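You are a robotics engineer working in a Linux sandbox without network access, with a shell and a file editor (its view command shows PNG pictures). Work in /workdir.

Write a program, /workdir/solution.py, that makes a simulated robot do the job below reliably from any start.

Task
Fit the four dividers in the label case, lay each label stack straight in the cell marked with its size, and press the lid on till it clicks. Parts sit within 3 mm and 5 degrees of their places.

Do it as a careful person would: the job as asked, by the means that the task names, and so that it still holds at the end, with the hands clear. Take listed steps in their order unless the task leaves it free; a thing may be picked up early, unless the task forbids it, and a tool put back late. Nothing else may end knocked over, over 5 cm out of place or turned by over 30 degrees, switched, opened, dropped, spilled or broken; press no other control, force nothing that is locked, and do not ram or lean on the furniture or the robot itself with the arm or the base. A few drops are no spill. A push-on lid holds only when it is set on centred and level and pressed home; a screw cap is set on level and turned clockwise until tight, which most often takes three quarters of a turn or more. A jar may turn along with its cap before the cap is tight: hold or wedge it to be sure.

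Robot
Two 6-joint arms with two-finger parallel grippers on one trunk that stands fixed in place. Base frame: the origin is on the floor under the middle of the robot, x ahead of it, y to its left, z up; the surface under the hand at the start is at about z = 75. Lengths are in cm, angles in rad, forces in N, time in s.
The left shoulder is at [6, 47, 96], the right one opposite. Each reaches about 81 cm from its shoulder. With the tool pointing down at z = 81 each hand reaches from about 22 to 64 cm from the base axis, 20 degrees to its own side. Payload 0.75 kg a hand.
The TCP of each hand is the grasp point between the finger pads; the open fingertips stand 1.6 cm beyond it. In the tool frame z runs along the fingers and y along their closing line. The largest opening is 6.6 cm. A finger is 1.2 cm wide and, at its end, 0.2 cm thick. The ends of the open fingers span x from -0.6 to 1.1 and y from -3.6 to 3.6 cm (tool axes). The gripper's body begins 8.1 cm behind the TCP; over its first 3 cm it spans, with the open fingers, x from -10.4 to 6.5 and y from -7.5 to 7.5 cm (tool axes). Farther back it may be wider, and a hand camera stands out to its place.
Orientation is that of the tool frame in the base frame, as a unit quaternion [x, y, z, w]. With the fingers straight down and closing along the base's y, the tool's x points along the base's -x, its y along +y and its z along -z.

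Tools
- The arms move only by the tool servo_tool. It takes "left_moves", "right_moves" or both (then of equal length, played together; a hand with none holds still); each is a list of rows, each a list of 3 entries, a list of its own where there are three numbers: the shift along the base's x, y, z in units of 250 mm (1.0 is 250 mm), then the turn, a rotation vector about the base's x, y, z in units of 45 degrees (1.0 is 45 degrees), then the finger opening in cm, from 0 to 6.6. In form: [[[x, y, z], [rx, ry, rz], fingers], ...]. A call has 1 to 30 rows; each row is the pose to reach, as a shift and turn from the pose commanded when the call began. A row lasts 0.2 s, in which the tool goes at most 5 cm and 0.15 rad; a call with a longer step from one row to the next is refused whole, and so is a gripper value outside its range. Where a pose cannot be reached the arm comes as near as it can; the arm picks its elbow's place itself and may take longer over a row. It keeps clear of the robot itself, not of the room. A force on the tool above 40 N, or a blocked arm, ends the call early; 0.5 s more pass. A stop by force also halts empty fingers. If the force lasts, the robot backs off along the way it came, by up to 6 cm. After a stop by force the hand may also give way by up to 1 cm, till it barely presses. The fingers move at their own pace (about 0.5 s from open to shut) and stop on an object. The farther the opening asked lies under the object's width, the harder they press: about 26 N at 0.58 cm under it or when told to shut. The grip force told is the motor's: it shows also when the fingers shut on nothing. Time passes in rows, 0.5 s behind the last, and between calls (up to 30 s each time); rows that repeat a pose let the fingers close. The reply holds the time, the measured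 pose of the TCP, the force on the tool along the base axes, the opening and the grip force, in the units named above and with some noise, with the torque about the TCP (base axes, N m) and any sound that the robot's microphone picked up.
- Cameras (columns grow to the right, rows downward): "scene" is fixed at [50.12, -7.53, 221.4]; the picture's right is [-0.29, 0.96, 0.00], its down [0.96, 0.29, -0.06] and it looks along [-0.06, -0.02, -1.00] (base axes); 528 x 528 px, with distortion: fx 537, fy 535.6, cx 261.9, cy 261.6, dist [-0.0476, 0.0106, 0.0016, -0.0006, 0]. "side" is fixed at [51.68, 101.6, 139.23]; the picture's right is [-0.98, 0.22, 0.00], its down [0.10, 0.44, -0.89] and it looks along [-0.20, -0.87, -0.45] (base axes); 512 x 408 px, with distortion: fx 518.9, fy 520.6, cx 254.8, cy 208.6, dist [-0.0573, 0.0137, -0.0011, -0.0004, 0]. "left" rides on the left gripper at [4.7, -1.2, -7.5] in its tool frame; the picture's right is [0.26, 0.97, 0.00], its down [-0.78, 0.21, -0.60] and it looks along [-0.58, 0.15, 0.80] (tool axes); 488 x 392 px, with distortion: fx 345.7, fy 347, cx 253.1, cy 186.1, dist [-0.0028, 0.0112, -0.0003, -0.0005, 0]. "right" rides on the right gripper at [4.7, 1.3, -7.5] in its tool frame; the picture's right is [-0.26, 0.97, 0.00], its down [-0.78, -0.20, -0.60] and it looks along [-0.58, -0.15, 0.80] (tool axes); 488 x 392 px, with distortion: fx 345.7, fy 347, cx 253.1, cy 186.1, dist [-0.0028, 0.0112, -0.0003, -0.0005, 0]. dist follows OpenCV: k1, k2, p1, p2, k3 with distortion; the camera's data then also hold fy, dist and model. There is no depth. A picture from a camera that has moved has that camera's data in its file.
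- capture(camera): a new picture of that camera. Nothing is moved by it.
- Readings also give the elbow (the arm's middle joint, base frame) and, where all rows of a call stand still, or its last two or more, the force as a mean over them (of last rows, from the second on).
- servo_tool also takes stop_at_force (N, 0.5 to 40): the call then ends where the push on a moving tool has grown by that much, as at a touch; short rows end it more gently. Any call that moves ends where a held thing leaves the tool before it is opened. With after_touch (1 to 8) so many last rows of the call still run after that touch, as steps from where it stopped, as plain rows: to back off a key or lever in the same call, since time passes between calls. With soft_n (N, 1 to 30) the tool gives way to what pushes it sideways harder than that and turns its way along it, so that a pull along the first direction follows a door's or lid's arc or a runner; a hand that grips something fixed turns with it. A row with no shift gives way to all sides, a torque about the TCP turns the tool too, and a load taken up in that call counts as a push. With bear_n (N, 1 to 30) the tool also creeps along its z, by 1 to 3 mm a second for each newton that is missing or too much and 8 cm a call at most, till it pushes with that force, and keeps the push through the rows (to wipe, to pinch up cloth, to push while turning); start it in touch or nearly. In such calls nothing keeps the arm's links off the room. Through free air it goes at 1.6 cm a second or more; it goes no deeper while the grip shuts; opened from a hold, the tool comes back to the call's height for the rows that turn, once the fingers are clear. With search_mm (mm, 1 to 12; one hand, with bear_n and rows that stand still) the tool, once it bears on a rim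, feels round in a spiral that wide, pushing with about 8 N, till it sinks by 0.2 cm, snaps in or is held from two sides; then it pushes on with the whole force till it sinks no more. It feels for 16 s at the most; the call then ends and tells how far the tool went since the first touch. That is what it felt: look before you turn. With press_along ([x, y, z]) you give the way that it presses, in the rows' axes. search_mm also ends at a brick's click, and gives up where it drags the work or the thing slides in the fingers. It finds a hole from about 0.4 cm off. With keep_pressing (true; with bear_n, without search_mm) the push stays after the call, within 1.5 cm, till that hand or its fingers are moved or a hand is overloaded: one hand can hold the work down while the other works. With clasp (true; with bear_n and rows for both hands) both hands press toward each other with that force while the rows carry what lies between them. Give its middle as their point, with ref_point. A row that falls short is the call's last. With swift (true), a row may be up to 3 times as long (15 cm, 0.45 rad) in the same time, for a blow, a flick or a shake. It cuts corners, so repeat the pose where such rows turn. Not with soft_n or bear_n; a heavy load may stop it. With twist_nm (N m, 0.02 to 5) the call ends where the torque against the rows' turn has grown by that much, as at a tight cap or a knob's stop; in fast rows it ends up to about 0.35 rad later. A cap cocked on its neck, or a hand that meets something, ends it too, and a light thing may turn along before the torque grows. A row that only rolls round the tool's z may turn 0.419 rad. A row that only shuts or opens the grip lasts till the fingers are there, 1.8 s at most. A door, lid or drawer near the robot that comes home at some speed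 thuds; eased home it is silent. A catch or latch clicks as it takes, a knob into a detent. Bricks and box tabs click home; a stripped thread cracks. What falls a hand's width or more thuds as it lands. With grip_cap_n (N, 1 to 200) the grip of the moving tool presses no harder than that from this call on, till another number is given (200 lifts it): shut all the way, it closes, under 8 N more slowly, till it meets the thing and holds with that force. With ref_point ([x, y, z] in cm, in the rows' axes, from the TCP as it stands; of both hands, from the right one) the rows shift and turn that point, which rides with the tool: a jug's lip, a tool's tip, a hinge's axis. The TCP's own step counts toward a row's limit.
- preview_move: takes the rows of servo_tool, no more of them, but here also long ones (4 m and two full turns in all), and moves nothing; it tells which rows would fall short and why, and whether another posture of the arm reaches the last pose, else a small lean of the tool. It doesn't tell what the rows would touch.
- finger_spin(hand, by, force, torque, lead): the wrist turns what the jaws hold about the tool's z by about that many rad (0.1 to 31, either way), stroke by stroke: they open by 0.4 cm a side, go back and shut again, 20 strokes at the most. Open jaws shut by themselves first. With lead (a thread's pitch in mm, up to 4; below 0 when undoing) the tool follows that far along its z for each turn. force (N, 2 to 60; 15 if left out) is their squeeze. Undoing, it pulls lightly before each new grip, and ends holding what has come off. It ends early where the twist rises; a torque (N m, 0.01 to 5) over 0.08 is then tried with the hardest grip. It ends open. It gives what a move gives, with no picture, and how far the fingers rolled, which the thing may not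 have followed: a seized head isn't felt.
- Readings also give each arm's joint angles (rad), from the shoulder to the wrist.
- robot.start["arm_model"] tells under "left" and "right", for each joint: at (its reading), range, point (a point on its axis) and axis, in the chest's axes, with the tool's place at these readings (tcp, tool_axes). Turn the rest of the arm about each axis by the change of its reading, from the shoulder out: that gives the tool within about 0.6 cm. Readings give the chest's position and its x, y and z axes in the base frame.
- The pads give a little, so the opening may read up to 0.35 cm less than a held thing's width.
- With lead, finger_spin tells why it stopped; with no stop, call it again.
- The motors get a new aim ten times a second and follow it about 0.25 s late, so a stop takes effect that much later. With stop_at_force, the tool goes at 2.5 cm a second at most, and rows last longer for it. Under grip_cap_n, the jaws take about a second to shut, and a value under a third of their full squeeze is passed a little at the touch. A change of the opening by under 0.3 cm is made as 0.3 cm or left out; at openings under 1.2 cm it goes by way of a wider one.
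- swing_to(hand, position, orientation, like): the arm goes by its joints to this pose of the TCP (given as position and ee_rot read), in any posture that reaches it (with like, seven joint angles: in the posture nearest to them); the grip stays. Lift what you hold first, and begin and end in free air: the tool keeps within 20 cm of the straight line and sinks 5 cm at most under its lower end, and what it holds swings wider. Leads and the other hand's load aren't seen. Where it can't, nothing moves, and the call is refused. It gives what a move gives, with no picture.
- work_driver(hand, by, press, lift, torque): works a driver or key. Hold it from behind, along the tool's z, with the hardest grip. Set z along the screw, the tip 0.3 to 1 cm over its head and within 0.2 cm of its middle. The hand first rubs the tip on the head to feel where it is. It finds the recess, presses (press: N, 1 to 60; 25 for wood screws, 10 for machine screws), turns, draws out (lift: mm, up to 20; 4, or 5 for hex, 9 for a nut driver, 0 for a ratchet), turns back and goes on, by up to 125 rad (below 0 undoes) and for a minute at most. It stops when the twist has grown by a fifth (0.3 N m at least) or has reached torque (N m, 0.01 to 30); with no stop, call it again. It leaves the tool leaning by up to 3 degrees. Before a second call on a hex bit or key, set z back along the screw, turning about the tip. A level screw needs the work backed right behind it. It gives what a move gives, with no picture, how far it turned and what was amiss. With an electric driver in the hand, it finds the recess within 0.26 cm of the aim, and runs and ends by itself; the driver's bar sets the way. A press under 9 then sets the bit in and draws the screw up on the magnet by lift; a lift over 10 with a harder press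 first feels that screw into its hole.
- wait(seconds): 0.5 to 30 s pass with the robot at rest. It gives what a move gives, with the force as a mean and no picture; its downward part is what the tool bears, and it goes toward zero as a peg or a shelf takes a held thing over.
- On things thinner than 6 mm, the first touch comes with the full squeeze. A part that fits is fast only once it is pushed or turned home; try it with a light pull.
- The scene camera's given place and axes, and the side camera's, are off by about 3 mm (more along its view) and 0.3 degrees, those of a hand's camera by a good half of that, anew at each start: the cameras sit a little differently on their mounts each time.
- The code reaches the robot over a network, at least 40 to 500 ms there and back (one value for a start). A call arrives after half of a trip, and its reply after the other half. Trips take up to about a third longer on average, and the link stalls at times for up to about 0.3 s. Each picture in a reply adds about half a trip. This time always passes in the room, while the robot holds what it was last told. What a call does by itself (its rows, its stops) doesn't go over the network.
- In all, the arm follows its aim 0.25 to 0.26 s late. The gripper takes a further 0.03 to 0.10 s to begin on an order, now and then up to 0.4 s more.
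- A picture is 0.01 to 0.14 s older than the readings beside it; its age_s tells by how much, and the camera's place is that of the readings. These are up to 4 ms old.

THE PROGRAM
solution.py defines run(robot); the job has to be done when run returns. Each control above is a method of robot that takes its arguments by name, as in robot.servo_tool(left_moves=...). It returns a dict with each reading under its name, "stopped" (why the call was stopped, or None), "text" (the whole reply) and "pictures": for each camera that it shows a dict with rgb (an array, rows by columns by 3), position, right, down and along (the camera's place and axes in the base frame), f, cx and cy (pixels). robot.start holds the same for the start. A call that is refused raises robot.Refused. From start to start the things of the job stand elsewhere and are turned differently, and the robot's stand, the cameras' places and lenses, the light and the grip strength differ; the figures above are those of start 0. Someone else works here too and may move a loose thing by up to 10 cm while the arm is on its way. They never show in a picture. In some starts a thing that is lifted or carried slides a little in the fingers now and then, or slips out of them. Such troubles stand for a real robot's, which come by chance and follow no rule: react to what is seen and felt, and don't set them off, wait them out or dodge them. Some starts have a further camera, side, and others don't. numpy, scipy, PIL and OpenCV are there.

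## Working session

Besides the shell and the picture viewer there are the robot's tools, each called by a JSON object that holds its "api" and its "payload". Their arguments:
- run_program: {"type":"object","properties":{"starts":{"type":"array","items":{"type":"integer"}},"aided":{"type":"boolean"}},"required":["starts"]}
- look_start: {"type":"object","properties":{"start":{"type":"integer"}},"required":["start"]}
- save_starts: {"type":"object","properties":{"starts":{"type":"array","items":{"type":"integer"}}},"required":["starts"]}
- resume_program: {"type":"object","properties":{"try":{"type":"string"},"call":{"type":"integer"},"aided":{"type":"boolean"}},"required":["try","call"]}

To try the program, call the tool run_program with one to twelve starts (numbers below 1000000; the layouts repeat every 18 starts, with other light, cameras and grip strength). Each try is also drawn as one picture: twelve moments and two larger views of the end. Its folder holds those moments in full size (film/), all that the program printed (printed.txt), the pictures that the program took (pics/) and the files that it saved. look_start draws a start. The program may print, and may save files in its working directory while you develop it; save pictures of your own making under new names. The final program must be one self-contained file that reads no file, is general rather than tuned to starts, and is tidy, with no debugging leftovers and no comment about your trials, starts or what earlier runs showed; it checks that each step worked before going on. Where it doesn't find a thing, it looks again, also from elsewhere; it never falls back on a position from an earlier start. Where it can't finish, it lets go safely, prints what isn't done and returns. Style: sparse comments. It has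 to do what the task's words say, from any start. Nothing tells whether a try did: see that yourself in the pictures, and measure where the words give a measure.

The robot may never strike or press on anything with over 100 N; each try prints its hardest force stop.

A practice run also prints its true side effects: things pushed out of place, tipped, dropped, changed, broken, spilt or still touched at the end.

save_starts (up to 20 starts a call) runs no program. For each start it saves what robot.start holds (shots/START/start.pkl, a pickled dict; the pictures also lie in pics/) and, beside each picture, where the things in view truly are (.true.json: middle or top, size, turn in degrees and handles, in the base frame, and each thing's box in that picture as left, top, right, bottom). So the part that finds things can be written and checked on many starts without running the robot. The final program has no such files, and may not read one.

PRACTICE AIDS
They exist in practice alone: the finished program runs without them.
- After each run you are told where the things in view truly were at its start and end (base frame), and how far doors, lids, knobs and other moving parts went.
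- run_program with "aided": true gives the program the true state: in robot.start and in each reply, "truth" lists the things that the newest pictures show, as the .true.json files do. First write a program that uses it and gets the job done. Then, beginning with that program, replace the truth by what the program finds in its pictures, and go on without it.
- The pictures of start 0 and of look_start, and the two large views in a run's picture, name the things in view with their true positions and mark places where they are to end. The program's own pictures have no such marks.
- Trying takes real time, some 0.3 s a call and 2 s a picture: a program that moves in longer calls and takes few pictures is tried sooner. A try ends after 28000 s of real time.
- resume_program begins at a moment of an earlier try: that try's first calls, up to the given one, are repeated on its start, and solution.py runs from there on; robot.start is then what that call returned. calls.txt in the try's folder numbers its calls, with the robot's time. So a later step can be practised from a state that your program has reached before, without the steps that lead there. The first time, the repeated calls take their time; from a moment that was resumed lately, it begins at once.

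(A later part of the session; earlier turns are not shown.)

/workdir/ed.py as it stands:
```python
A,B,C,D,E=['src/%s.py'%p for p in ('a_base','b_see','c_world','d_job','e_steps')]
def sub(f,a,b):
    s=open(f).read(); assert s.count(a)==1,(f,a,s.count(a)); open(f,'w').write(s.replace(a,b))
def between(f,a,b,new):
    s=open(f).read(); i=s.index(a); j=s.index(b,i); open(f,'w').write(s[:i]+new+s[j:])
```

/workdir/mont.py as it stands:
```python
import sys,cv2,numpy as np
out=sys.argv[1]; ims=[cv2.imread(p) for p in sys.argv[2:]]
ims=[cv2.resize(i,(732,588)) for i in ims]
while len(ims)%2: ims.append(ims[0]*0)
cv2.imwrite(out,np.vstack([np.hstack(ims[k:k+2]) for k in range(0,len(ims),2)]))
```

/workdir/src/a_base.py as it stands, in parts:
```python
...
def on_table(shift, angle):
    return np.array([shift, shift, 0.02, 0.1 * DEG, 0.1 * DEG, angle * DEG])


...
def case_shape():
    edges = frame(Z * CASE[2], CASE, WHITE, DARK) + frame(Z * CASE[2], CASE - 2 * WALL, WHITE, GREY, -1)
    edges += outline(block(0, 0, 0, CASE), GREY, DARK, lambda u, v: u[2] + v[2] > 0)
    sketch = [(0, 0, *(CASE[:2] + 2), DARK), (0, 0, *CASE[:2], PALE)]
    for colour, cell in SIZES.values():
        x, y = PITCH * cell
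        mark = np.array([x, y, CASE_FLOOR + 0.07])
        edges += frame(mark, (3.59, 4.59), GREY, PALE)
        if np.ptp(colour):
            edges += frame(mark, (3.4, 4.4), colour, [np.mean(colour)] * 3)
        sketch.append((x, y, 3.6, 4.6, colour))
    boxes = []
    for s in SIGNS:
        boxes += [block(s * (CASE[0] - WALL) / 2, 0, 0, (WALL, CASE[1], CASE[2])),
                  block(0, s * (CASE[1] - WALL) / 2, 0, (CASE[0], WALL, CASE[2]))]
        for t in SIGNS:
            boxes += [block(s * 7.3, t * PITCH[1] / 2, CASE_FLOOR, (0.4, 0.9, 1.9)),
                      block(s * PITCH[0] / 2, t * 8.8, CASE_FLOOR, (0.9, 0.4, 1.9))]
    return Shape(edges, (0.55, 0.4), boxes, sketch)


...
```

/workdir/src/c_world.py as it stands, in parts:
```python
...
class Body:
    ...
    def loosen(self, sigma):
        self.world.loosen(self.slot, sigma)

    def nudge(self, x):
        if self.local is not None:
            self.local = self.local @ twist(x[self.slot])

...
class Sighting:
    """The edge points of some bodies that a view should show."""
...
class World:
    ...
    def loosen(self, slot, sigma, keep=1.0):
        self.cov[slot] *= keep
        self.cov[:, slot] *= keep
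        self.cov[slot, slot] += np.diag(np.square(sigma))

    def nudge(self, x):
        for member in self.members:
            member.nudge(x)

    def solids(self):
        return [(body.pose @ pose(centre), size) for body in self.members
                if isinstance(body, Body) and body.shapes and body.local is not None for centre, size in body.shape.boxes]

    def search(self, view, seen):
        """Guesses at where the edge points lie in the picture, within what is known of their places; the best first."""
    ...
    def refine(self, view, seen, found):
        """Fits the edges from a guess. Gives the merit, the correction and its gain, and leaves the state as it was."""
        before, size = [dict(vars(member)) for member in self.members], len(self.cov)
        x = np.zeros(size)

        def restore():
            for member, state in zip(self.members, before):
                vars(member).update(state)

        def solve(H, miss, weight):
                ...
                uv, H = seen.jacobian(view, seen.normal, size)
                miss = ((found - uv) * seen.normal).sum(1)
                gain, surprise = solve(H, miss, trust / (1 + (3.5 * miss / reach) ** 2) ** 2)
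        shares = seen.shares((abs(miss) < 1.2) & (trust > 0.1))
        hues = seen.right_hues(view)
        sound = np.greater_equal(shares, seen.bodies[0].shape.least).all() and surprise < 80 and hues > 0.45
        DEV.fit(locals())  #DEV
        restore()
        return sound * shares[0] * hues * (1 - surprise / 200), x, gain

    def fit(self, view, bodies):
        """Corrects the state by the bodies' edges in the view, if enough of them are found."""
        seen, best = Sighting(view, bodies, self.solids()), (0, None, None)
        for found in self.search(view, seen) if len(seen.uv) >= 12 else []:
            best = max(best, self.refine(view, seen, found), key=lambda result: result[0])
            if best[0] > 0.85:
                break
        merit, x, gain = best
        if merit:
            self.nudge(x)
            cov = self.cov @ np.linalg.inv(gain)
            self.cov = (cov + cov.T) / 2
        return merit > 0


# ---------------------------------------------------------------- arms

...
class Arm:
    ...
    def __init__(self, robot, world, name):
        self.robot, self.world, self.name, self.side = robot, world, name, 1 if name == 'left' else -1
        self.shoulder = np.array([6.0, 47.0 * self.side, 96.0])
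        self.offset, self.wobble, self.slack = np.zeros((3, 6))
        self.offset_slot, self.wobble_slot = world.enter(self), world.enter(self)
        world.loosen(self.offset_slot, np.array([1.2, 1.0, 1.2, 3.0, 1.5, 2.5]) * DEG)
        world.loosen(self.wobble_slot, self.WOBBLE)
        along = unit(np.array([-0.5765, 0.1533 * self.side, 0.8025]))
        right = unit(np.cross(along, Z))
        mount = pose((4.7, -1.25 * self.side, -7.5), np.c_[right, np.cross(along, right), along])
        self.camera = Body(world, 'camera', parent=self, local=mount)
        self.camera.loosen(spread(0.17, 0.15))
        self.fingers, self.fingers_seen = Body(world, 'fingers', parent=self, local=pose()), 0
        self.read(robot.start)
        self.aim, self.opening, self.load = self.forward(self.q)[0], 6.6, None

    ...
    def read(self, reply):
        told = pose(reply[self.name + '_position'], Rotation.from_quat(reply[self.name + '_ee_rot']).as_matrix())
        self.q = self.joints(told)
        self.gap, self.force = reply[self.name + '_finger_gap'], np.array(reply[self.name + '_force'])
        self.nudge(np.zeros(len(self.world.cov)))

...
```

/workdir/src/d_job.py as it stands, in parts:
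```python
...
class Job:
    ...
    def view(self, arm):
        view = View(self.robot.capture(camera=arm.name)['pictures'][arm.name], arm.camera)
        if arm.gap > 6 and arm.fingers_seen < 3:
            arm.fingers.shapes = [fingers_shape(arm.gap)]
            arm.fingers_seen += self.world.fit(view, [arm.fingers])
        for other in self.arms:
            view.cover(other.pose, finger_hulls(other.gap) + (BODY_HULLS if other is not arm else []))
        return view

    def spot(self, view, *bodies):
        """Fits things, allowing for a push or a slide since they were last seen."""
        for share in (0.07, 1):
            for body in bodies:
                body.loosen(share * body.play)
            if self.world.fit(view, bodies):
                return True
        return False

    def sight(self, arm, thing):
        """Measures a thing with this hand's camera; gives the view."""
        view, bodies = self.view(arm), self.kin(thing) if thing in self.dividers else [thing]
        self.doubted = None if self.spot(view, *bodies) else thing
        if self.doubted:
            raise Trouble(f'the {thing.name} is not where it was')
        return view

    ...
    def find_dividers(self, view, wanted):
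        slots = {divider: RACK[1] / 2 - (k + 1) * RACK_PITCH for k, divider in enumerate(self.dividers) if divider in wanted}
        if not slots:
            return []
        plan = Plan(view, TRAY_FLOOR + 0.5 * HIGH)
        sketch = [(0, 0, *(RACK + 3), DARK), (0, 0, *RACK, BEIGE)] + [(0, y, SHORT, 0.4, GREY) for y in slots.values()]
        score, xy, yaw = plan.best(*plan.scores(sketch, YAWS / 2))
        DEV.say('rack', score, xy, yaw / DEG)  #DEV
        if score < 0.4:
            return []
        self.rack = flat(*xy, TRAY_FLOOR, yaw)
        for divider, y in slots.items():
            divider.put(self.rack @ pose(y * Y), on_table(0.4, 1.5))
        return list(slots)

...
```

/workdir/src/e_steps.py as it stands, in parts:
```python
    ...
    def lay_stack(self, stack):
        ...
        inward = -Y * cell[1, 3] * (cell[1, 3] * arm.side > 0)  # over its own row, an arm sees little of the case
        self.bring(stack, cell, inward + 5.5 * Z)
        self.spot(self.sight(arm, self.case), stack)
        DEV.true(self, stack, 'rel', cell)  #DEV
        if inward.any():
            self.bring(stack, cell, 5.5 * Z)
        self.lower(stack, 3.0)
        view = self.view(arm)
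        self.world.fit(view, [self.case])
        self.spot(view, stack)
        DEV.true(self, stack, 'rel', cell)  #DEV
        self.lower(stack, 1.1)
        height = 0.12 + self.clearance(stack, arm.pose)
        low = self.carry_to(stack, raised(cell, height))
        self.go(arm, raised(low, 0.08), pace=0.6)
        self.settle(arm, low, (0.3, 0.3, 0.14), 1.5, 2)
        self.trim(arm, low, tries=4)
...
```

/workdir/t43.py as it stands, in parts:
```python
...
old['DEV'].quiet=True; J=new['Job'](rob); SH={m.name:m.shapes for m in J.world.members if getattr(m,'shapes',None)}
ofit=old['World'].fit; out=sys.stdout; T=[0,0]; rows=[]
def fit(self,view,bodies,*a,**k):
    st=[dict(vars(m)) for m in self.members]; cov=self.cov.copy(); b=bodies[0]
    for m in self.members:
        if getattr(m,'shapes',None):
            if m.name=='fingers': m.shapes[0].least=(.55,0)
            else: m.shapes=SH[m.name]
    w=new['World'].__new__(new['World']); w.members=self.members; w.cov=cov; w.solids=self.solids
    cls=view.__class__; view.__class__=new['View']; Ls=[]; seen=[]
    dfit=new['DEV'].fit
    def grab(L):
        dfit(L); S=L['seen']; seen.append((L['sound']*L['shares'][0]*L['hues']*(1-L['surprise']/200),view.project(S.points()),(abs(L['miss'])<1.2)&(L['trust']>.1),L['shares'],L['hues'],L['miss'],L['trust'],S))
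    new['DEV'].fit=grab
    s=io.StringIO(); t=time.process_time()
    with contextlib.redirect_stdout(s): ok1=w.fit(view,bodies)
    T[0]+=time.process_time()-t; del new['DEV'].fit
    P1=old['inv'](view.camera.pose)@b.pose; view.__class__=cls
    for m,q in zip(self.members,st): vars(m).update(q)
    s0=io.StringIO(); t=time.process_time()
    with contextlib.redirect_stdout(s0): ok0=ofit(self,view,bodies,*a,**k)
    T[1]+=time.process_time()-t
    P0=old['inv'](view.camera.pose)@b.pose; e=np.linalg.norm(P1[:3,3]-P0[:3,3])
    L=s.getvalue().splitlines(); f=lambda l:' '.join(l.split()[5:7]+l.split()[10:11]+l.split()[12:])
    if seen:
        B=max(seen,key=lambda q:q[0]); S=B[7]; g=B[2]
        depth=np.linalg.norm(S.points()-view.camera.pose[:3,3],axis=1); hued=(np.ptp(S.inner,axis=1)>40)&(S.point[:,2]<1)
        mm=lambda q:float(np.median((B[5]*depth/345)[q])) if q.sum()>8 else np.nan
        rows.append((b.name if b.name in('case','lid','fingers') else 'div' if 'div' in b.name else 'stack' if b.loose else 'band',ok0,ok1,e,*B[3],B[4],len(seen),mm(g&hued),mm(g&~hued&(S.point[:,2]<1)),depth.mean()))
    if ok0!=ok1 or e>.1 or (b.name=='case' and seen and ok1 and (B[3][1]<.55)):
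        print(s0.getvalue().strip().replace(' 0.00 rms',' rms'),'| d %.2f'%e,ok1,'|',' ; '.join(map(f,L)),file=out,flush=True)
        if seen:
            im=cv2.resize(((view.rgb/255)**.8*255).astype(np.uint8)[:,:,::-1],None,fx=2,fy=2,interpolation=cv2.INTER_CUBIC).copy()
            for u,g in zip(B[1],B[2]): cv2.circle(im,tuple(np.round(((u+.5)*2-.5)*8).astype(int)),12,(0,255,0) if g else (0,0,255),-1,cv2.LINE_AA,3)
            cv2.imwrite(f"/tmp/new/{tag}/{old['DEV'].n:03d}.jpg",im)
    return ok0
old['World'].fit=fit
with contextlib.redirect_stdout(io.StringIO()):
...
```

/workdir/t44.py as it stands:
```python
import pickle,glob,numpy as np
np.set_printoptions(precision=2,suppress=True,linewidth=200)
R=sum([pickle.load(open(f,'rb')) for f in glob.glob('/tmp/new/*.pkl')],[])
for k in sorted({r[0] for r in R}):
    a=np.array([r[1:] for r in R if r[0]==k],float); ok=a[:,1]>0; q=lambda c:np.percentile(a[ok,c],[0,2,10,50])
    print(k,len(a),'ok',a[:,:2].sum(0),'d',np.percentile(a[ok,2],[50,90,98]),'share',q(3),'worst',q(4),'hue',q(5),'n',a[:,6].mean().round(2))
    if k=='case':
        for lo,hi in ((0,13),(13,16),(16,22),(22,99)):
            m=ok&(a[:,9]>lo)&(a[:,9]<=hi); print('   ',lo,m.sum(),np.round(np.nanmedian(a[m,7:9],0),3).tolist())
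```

View /workdir/m1.png

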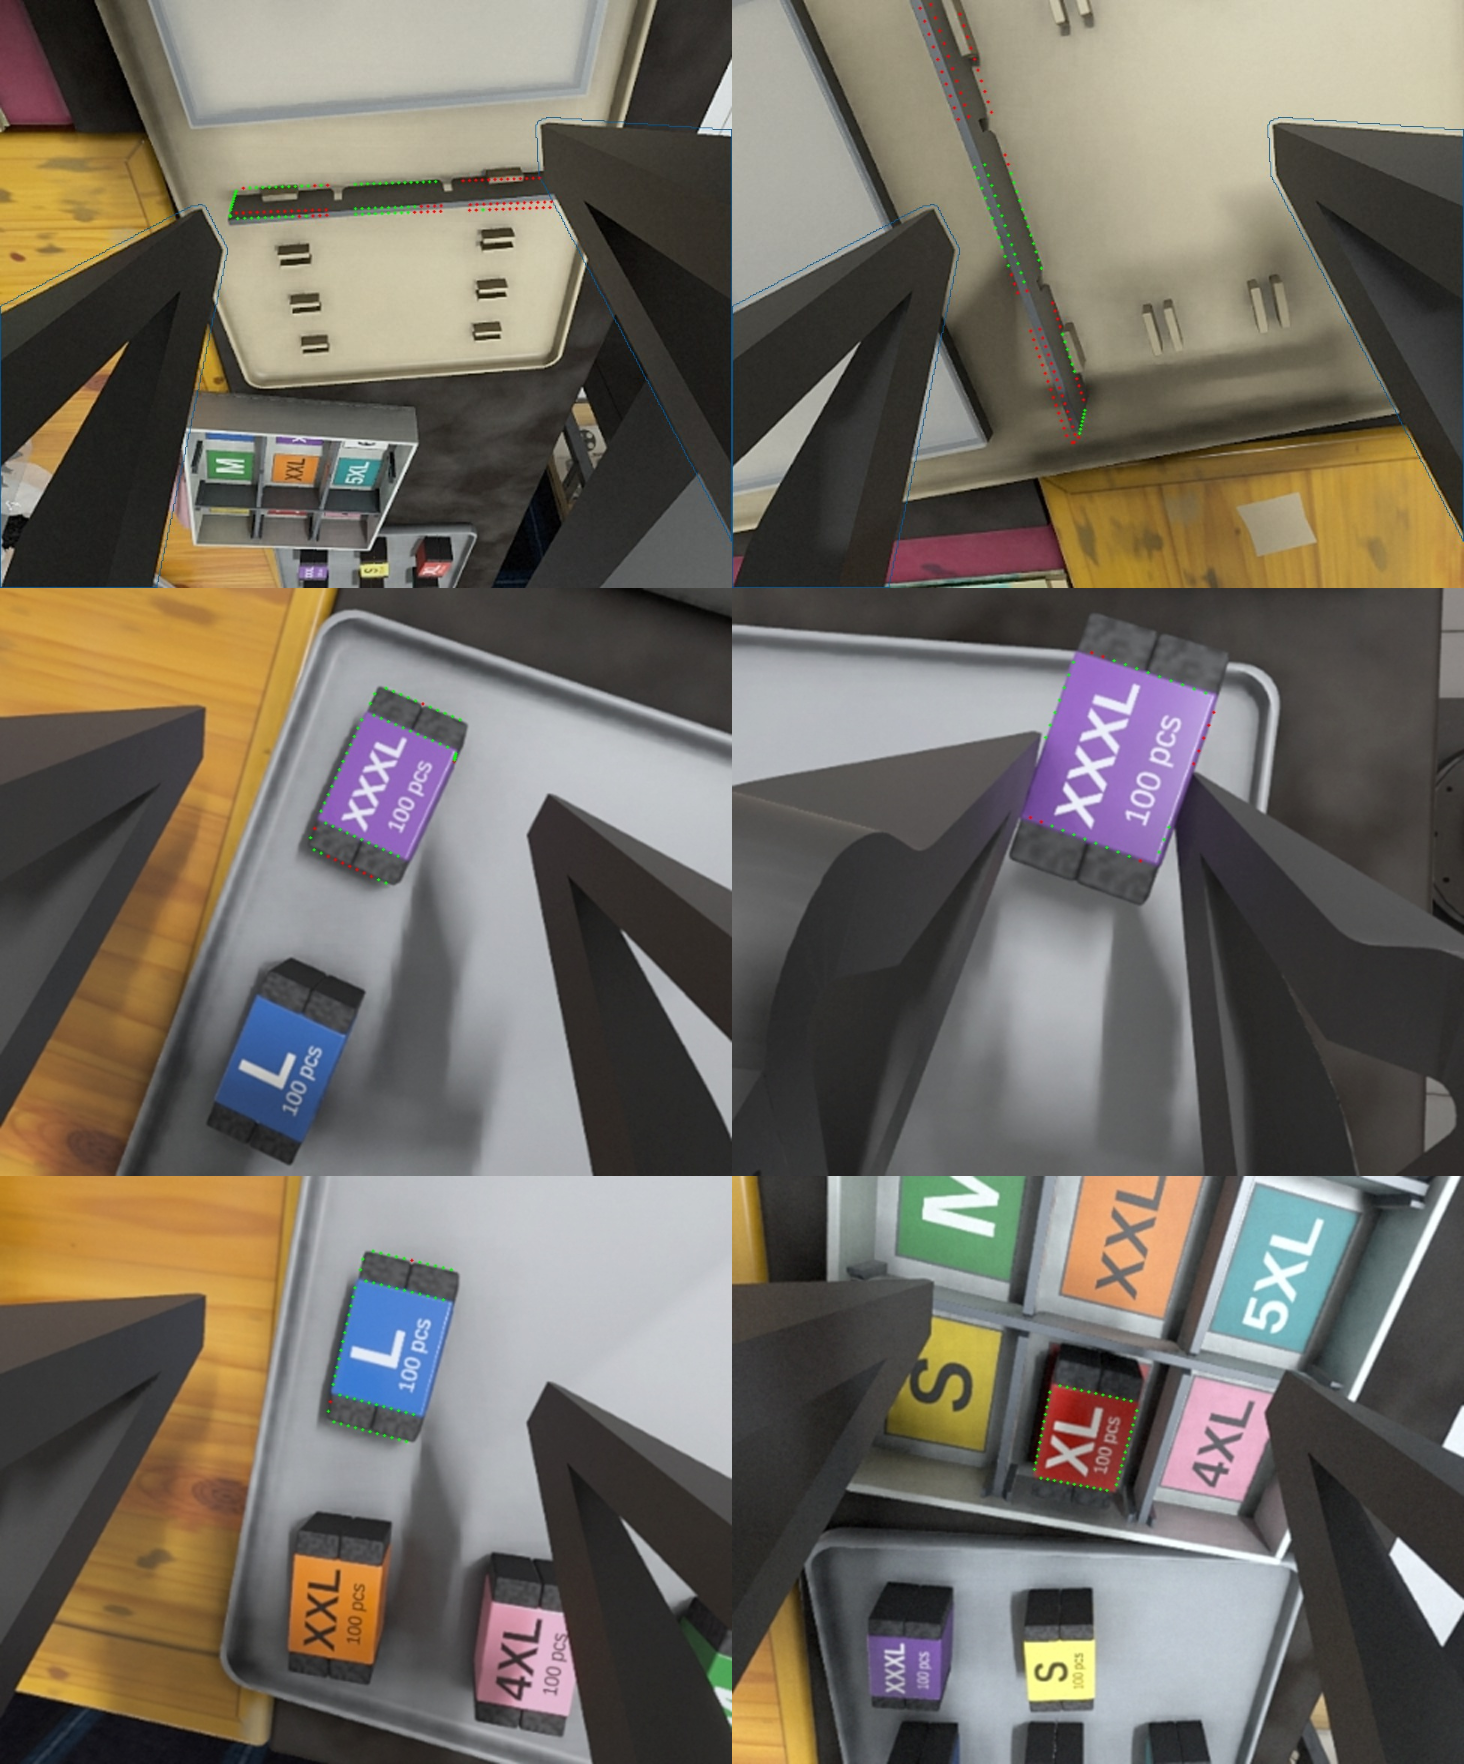

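```bash
cd /workdir && cat > e6.py <<'EOF'
from ed import *
between(C, "    def fit(self, view, bodies):", "# ---------------------------------------------------------------- arms", '''    def fit(self, view, *bodies):
        """Corrects the state by the bodies' edges in the view, allowing for a push or a slide since they were last seen."""
        seen, best = Sighting(view, bodies, self.solids()), (0, None, None)
        if len(seen.uv) < 12:
            return False
        for play, odds in ((0.07, 1), (1, 0.85)):
            if best[0] < 0.8 * odds:
                for body in bodies:
                    body.loosen(play * body.play)
                for found in self.search(view, seen):
                    merit, x, cov = self.refine(view, seen, found)
                    best = max(best, (odds * merit, x, cov), key=lambda result: result[0])
                    if merit > 0.8:
                        break
        merit, x, cov = best
        if merit:
            self.nudge(x)
            self.cov = (cov + cov.T) / 2
        return merit > 0


''')
sub(C, "Gives the merit, the correction and its gain, and", "Gives the merit, the correction and the covariance, and")
sub(C, "(1 - surprise / 200), x, gain", "(1 - surprise / 200), x, self.cov @ np.linalg.inv(gain)")
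sub(C, "        self.read(robot.start)\n", "        self.fingers.play = np.zeros(6)\n        self.read(robot.start)\n")
between(D, "    def spot(self", "    def sight(", "")
sub(D, "fit(view, [arm.fingers])", "fit(view, arm.fingers)")
sub(E, "self.world.fit(view, [self.case])", "self.world.fit(view, self.case)")
for f in (D,E):
    s=open(f).read().replace('self.spot(','self.world.fit('); open(f,'w').write(s)
sub(D, "on_table(0.4, 1.5))", "on_table(0.4, 2.5))")
sub(A, "(0.55, 0.4), boxes", "(0.6, 0.42), boxes")
EOF
python e6.py && python - <<'EOF'
s=open('/workdir/t43.py').read()
s=s.replace("ofit=old['World'].fit;","ofit=old['Job'].spot;").replace("def fit(self,view,bodies,*a,**k):\n","def fit(job,view,*bodies,**k):\n    self=job.world\n").replace("w.fit(view,bodies)","w.fit(view,*bodies)").replace("ofit(self,view,bodies,*a,**k)","ofit(job,view,*bodies,**k)").replace("old['World'].fit=fit","old['Job'].spot=fit")
s=s.replace("cov=self.cov.copy(); b=","cov0=self.cov.copy(); b=").replace("w.cov=cov; w.solids=self.solids","w.cov=self.cov; w.solids=self.solids").replace("    s0=io.StringIO()","    self.cov=cov0; s0=io.StringIO()")
s=s.replace("s0.getvalue().strip()","(s0.getvalue().strip().splitlines() or [''])[-1].strip()")
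s=s.replace("B=max(seen,key=lambda q:q[0]); S","B=seen[int(np.argmax([q[0]*(1 if q[8]<=seen[0][8]+1e-9 else .85) for q in seen]))]; S").replace("L['trust'],S))","L['trust'],S,np.trace(w.cov)))")
open('/workdir/t43.py','w').write(s)
EOF
export OMP_NUM_THREADS=1; rm -rf /tmp/new; (for s in 1046 301 1221 2014; do python t43.py runs/027_start$s src_027 2>&1 | cut -c1-230; done; for s in 1104 1181 2002 2038; do python t43.py runs/024_start$s src_ctx9 2>&1 | cut -c1-230; done; python t44.py) > o.txt; grep -v "^fit[2-4][0-9] r case" o.txt
```

```text
fit48 r short n133 share 0.52 rms 0.60 sur 12 hue 1.00 | d 0.16 True | 0.52 0.45 12 1.00 ; 0.43 0.29 2 1.00 ; 0.53 0.49 9 1.00 ; 0.58 0.53 13 1.00 ; 0.93 0.92 5 1.00
fit49 r short n124 share 0.39 rms 0.61 sur 10 hue 1.00 | d 0.37 True | 0.34 0.19 2 1.00 FAIL ; 0.31 0.05 0 1.00 FAIL ; 0.31 0.05 2 1.00 FAIL ; 0.88 0.87 1 1.00
fit51 r case n176 share 0.58 rms 0.48 sur 0 hue 0.62 FAIL | d 1.08 True | 0.48 0.26 1 0.65 FAIL ; 0.56 0.29 14 0.71 FAIL ; 0.45 0.30 20 0.64 FAIL ; 0.98 0.96 2 1.00
fit99 l L n65 share 0.81 rms 0.50 sur 2 hue 1.00 | d 0.11 True | 0.88 0.82 4 1.00
fit143 l lid n168 share 0.62 rms 0.56 sur 2 hue 1.00 | d 0.13 True | 0.62 0.53 2 1.00 ; 0.65 0.63 2 1.00 ; 0.42 0.33 7 1.00 FAIL ; 0.65 0.55 1 1.00 ; 0.62 0.59 1 1.00 ; 0.65 0.63 1 1.00 ; 0.43 0.33 2 1.00 FAIL
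fit146 l case n85 share 0.62 rms 0.24 sur 1 hue 1.00 | d 0.00 True | 0.62 0.52 1 1.00 ; 0.64 0.55 0 1.00 ; 0.25 0.10 1 1.00 FAIL ; 0.64 0.55 0 1.00 ; 0.60 0.43 1 1.00 FAIL
## runs/027_start1046 512 [38. 19.]
## runs/027_start301 446 [24. 13.]
fit48 l XL n46 share 0.75 rms 0.23 sur 0 hue 1.00 | d 0.14 True | 1.00 1.00 1 1.00
## runs/027_start1221 387 [19. 13.]
fit84 l XXXL n66 share 0.72 rms 0.44 sur 2 hue 1.00 | d 0.20 True | 0.84 0.82 2 1.00
fit85 l XXXL n66 share 0.62 rms 0.45 sur 1 hue 1.00 | d 0.16 True | 0.80 0.79 8 1.00
fit87 l XXXL n36 share 0.59 rms 0.60 sur 1 hue 1.00 | d 0.21 True | 0.50 0.38 0 1.00 ; 0.53 0.52 1 1.00 ; 0.50 0.38 1 1.00 ; 0.48 0.31 0 1.00 FAIL ; 0.70 0.65 1 1.00 ; 0.18 0.15 11 1.00 FAIL ; 0.73 0.68 1 1.00 ; 0.41 0.37 2 1.00 F
fit96 l L n60 share 0.89 rms 0.42 sur 2 hue 1.00 | d 0.27 True | 0.94 0.88 1 1.00
fit149 l lid n157 share 0.59 rms 0.45 sur 2 hue 1.00 | d 1.80 True | 0.59 0.49 2 1.00 ; 0.57 0.48 0 1.00 ; 0.54 0.43 2 1.00 ; 0.75 0.62 8 1.00 ; 0.64 0.58 8 1.00
## runs/027_start2014 545 [28. 15.]
fit87 l L n30 share 0.87 rms 0.18 sur 0 hue 1.00 | d 0.10 True | 0.97 0.88 0 1.00
fit107 l 4XL n29 share 0.97 rms 0.18 sur 0 hue 1.00 | d 0.12 True | 0.97 0.96 0 1.00
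## runs/024_start1104 464 [23. 13.]
fit51 l S n30 share 0.93 rms 0.17 sur 0 hue 0.87 | d 0.11 True | 0.93 0.88 0 0.83 ; 0.93 0.88 0 0.83
fit56 l S n31 share 0.91 rms 0.17 sur 0 hue 1.00 | d 0.13 True | 0.94 0.89 0 1.00
fit67 l 5XL n31 share 0.94 rms 0.18 sur 0 hue 1.00 | d 0.12 True | 0.94 0.76 0 1.00
fit78 l 6XL n31 share 0.91 rms 0.20 sur 0 hue 1.00 | d 0.11 True | 0.90 0.76 0 1.00
fit87 l XXXL n76 share 0.73 rms 0.47 sur 1 hue 1.00 | d 0.13 True | 0.85 0.82 1 1.00
fit88 l XXXL n76 share 0.62 rms 0.22 sur 0 hue 1.00 | d 0.10 True | 0.83 0.75 3 1.00
fit89 l XXXL n32 share 0.79 rms 0.45 sur 1 hue 1.00 | d 0.11 True | 0.94 0.81 1 1.00
fit111 l M n31 share 0.88 rms 0.19 sur 0 hue 1.00 | d 0.12 True | 0.94 0.79 1 1.00
fit123 l 4XL n30 share 1.00 rms 0.29 sur 0 hue 1.00 | d 0.10 True | 1.00 1.00 0 1.00
fit130 l XXL n31 share 0.94 rms 0.15 sur 0 hue 1.00 | d 0.14 True | 0.94 0.89 1 1.00
fit145 l case n85 share 0.67 rms 0.20 sur 1 hue 1.00 | d 0.00 True | 0.67 0.53 1 1.00 ; 0.67 0.53 0 1.00 ; 0.67 0.53 0 1.00 ; 0.54 0.42 0 1.00 FAIL ; 0.67 0.53 0 1.00
## runs/024_start1181 523 [25. 15.]
fit57 l S n32 share 0.97 rms 0.20 sur 0 hue 0.97 | d 0.12 True | 0.97 0.96 0 0.97
fit61 r S n30 share 1.00 rms 0.26 sur 0 hue 1.00 | d 0.11 True | 1.00 1.00 0 1.00
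fit68 l 5XL n31 share 0.94 rms 0.20 sur 0 hue 1.00 | d 0.13 True | 1.00 1.00 0 1.00
fit79 l 6XL n31 share 0.97 rms 0.16 sur 0 hue 1.00 | d 0.12 True | 0.97 0.96 0 1.00
fit120 l M n30 share 0.97 rms 0.19 sur 0 hue 1.00 | d 0.13 True | 1.00 1.00 1 1.00
fit132 l 4XL n31 share 1.00 rms 0.28 sur 0 hue 1.00 | d 0.11 True | 0.97 0.96 0 1.00
fit139 l XXL n30 share 0.93 rms 0.23 sur 0 hue 1.00 | d 0.13 True | 0.97 0.96 1 1.00
## runs/024_start2002 568 [25. 15.]
fit59 r S n30 share 1.00 rms 0.22 sur 0 hue 1.00 | d 0.11 True | 1.00 1.00 0 1.00
fit66 l 5XL n31 share 0.97 rms 0.20 sur 0 hue 1.00 | d 0.12 True | 0.97 0.89 0 1.00
fit88 l L n31 share 0.91 rms 0.25 sur 0 hue 1.00 | d 0.10 True | 0.94 0.76 0 1.00
fit99 l M n30 share 0.94 rms 0.18 sur 0 hue 1.00 | d 0.12 True | 0.97 0.87 0 1.00
fit115 l case n151 share 0.57 rms 0.15 sur 0 hue 0.96 FAIL | d 0.06 True | 0.88 0.84 0 1.00
fit116 r 4XL n46 share 1.00 rms 0.24 sur 2 hue 1.00 | d 0.10 True | 1.00 1.00 2 1.00
fit119 r 4XL n29 share 0.97 rms 0.25 sur 0 hue 1.00 | d 0.11 True | 0.97 0.96 0 1.00
fit126 l XXL n29 share 0.93 rms 0.21 sur 0 hue 1.00 | d 0.12 True | 0.93 0.87 0 1.00
fit130 r XXL n30 share 0.97 rms 0.24 sur 0 hue 0.93 | d 0.11 True | 0.97 0.96 0 0.93
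fit139 l 6XL n30 share 0.90 rms 0.12 sur 0 hue 1.00 | d 0.12 True | 0.90 0.76 0 1.00
fit143 r 6XL n31 share 1.00 rms 0.29 sur 0 hue 1.00 | d 0.11 True | 1.00 1.00 0 1.00
## runs/024_start2038 577 [28. 17.]
band 261 ok [261. 261.] d [0.03 0.1  0.13] share [0.73 0.83 0.91 1.  ] worst [0.05 0.54 0.79 1.  ] hue [0.53 0.75 1.   1.  ] n 1.06
case 406 ok [402. 406.] d [0.01 0.02 0.74] share [0.62 0.83 0.89 0.97] worst [0.52 0.68 0.81 0.95] hue [0.94 0.99 1.   1.  ] n 1.13
    0 24 [0.002, 0.001]
    13 134 [0.005, 0.002]
    16 204 [0.005, 0.004]
    22 44 [0.003, -0.01]
div 64 ok [64. 64.] d [0.   0.   0.14] share [0.59 0.64 0.68 0.78] worst [0.41 0.42 0.53 0.74] hue [1. 1. 1. 1.] n 2.28
lid 40 ok [40. 40.] d [0.   0.06 0.5 ] share [0.57 0.58 0.65 0.78] worst [0.49 0.49 0.58 0.68] hue [1. 1. 1. 1.] n 2.92
stack 224 ok [218. 218.] d [0.   0.06 0.1 ] share [0.64 0.7  0.77 0.89] worst [0.44 0.51 0.63 0.84] hue [0.68 0.95 1.   1.  ] n 1.41
```

```bash
cd /workdir && N=/tmp/new; python mont.py m1.png runs/027_start2014/fits/149.jpg $N/027_start2014/149.jpg runs/027_start1046/fits/143.jpg $N/027_start1046/143.jpg $N/027_start1046/146.jpg runs/027_start1046/fits/147.jpg; awk '/== lid 0/,0' runs/027_start2014/log.txt | grep -E "fit|rel|snap" | cut -c1-150; for r in 024 027; do cat runs/$r*/log.txt | awk '/^c[0-9]+ ==/{h=$3} /^  rel/ && h!="lid"' | python -c "
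import sys,re,numpy as np
a=np.array([[float(v) for m in re.findall(r'\[(.*?)\]',l) for v in m.split()] for l in sys.stdin if 'true' in l]); e=a[:,:3]-a[:,6:9]; print(len(e),e.mean(0).round(3),e.std(0).round(3))"; done
```

```text
  fit142 r lid n112 share 0.91 rms 0.42 sur 9 hue 1.00 
  fit143 r lid n99 share 0.91 rms 0.49 sur 7 hue 1.00 
  fit144 l case n220 share 1.00 rms 0.22 sur 2 hue 1.00 
  fit145 l lid n163 share 0.67 rms 0.50 sur 1 hue 1.00 
  rel [ 0.17 -0.35  4.28 -1.93 -0.53  0.37] true [ 0.22 -0.18  3.92] 1 2
  fit146 l case n125 share 1.00 rms 0.30 sur 2 hue 1.00 
  fit147 l lid n154 share 0.69 rms 0.53 sur 0 hue 1.00 
  rel [ 0.08 -0.07  2.59  0.18  0.09 -0.47] true [0.1  0.01 2.42] 0 0
  fit148 l case n55 share 0.98 rms 0.34 sur 3 hue 1.00 
  fit149 l lid n157 share 0.59 rms 0.45 sur 2 hue 1.00 
  rel [-0.12  0.12  0.96 -0.24  0.3   0.17] true [-0.11  0.09  0.82] 1 0
snapped True [ 6.8  5.3 30.6] [-0.06 -0.04 -0.02  0.13 -0.15 -0.06]
116 [-0.015  0.021  0.084] [0.057 0.056 0.055]
72 [-0.012  0.025  0.008] [0.041 0.066 0.062]
```

View /workdir/m1.png

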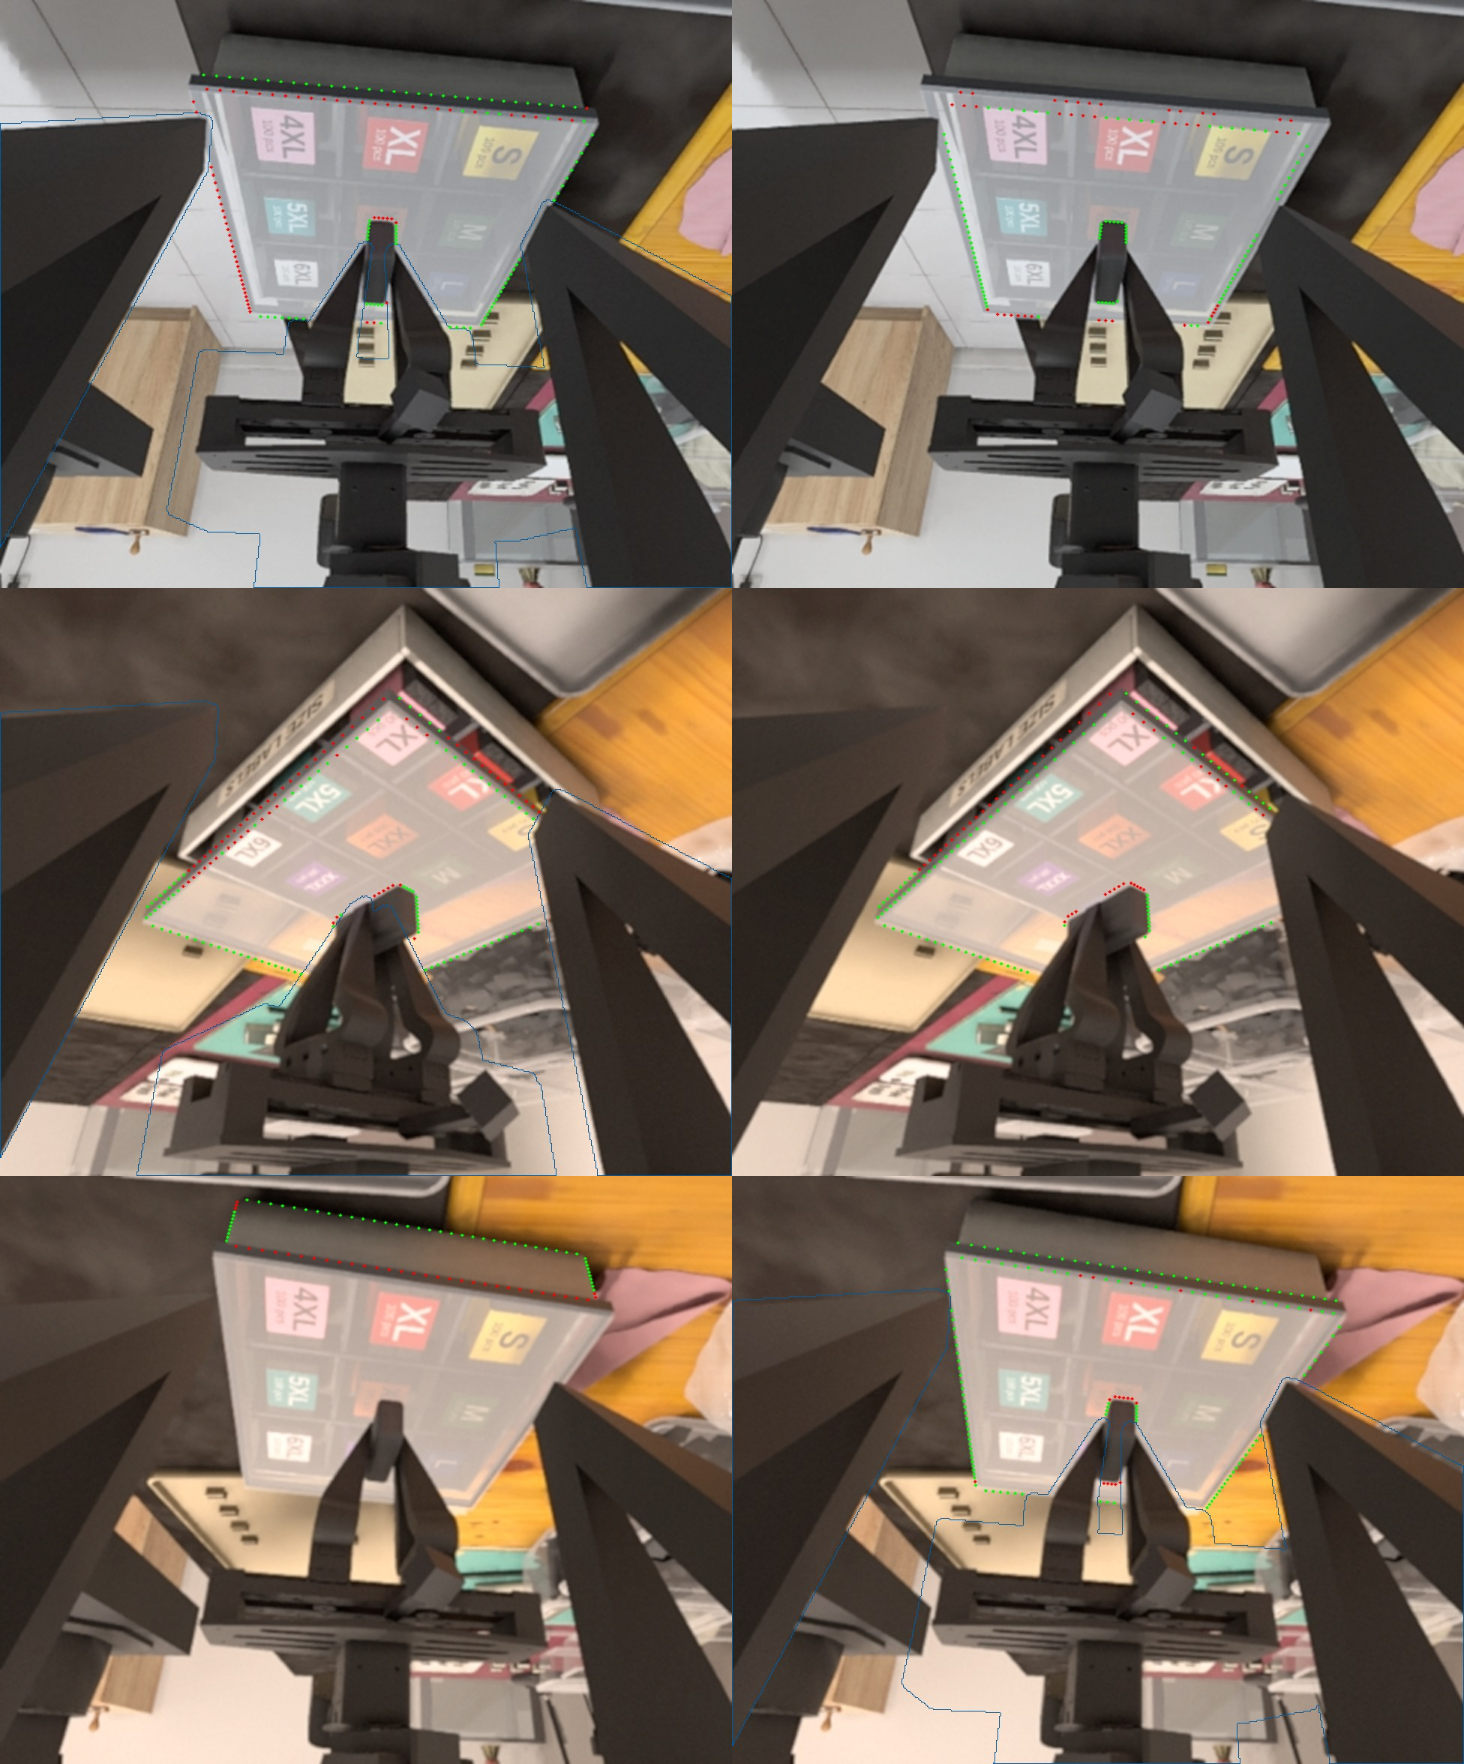

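```bash
cd /workdir && python - <<'EOF'
from ed import *
sub(C,"((0.07, 1), (1, 0.85)):\n            if best[0] < 0.8 * odds:","((0.07, 1), (1, 0.7)):\n            if best[0] < 0.9 * odds:")
sub('t43.py',"else .85)","else .7)")
EOF
export OMP_NUM_THREADS=1; rm -rf /tmp/new; (for s in 1046 2014; do python t43.py runs/027_start$s src_027 2>&1 | cut -c1-200; done; for d in runs/023_*; do python t43.py $d src_ctx8 2>&1 | cut -c1-200; done;  python t44.py) > o.txt; grep -v -E "^fit[2-4][0-9] r case|d 0.1[0-5] True" o.txt
```

```text
fit48 r short n133 share 0.52 rms 0.60 sur 12 hue 1.00 | d 0.16 True | 0.52 0.45 12 1.00 ; 0.43 0.29 2 1.00 ; 0.53 0.49 9 1.00 ; 0.58 0.53 13 1.00 ; 0.93 0.92 5 1.00
fit49 r short n124 share 0.39 rms 0.61 sur 10 hue 1.00 | d 0.37 True | 0.34 0.19 2 1.00 FAIL ; 0.31 0.05 0 1.00 FAIL ; 0.31 0.05 2 1.00 FAIL ; 0.88 0.87 1 1.00
fit51 r case n176 share 0.58 rms 0.48 sur 0 hue 0.62 FAIL | d 1.08 True | 0.48 0.26 1 0.65 FAIL ; 0.56 0.29 14 0.71 FAIL ; 0.45 0.30 20 0.64 FAIL ; 0.98 0.96 2 1.00
fit146 l case n85 share 0.62 rms 0.24 sur 1 hue 1.00 | d 0.00 True | 0.62 0.52 1 1.00 ; 0.64 0.55 0 1.00 ; 0.25 0.10 1 1.00 FAIL ; 0.64 0.55 0 1.00 ; 0.60 0.43 1 1.00 FAIL
## runs/027_start1046 512 [39. 20.]
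fit84 l XXXL n66 share 0.72 rms 0.44 sur 2 hue 1.00 | d 0.20 True | 0.84 0.82 2 1.00
fit85 l XXXL n66 share 0.62 rms 0.45 sur 1 hue 1.00 | d 0.16 True | 0.80 0.79 8 1.00
fit96 l L n60 share 0.89 rms 0.42 sur 2 hue 1.00 | d 0.27 True | 0.94 0.88 1 1.00
## runs/027_start2014 545 [26. 15.]
diverged at 8: servo_tool None vs capture left
## runs/023_start1181 7 [0 0]
diverged at 4: capture right vs servo_tool None
## runs/023_start2000 3 [0 0]
diverged at 8: capture right vs capture left
## runs/023_start2002 7 [0 0]
diverged at 4: capture right vs servo_tool None
## runs/023_start2010 3 [0 0]
diverged at 4: capture right vs servo_tool None
## runs/023_start2014 3 [0 0]
diverged at 4: capture right vs servo_tool None
## runs/023_start2037 3 [0 0]
diverged at 4: capture right vs servo_tool None
## runs/023_start2038 3 [0 0]
diverged at 4: capture right vs servo_tool None
## runs/023_start2039 3 [0 0]
band 65 ok [65. 65.] d [0.   0.02 0.06] share [0.53 0.84 0.93 1.  ] worst [0.52 0.56 0.87 1.  ] hue [0.53 1.   1.   1.  ] n 1.14
case 109 ok [106. 109.] d [0.01 0.49 1.07] share [0.62 0.86 0.88 0.97] worst [0.52 0.74 0.8  0.94] hue [0.94 0.99 1.   1.  ] n 1.39
    0 6 [0.004, 0.001]
    13 38 [0.005, 0.003]
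    16 55 [0.005, 0.004]
    22 10 [0.002, -0.01]
div 16 ok [16. 16.] d [0.   0.12 0.3 ] share [0.59 0.61 0.66 0.76] worst [0.41 0.43 0.54 0.73] hue [1. 1. 1. 1.] n 2.38
lid 10 ok [10. 10.] d [0.   0.01 0.1 ] share [0.59 0.6  0.65 0.74] worst [0.49 0.5  0.54 0.66] hue [1. 1. 1. 1.] n 1.9
stack 59 ok [58. 58.] d [0.01 0.07 0.19] share [0.7  0.71 0.77 0.91] worst [0.44 0.45 0.58 0.86] hue [0.7  0.94 1.   1.  ] n 1.41
```

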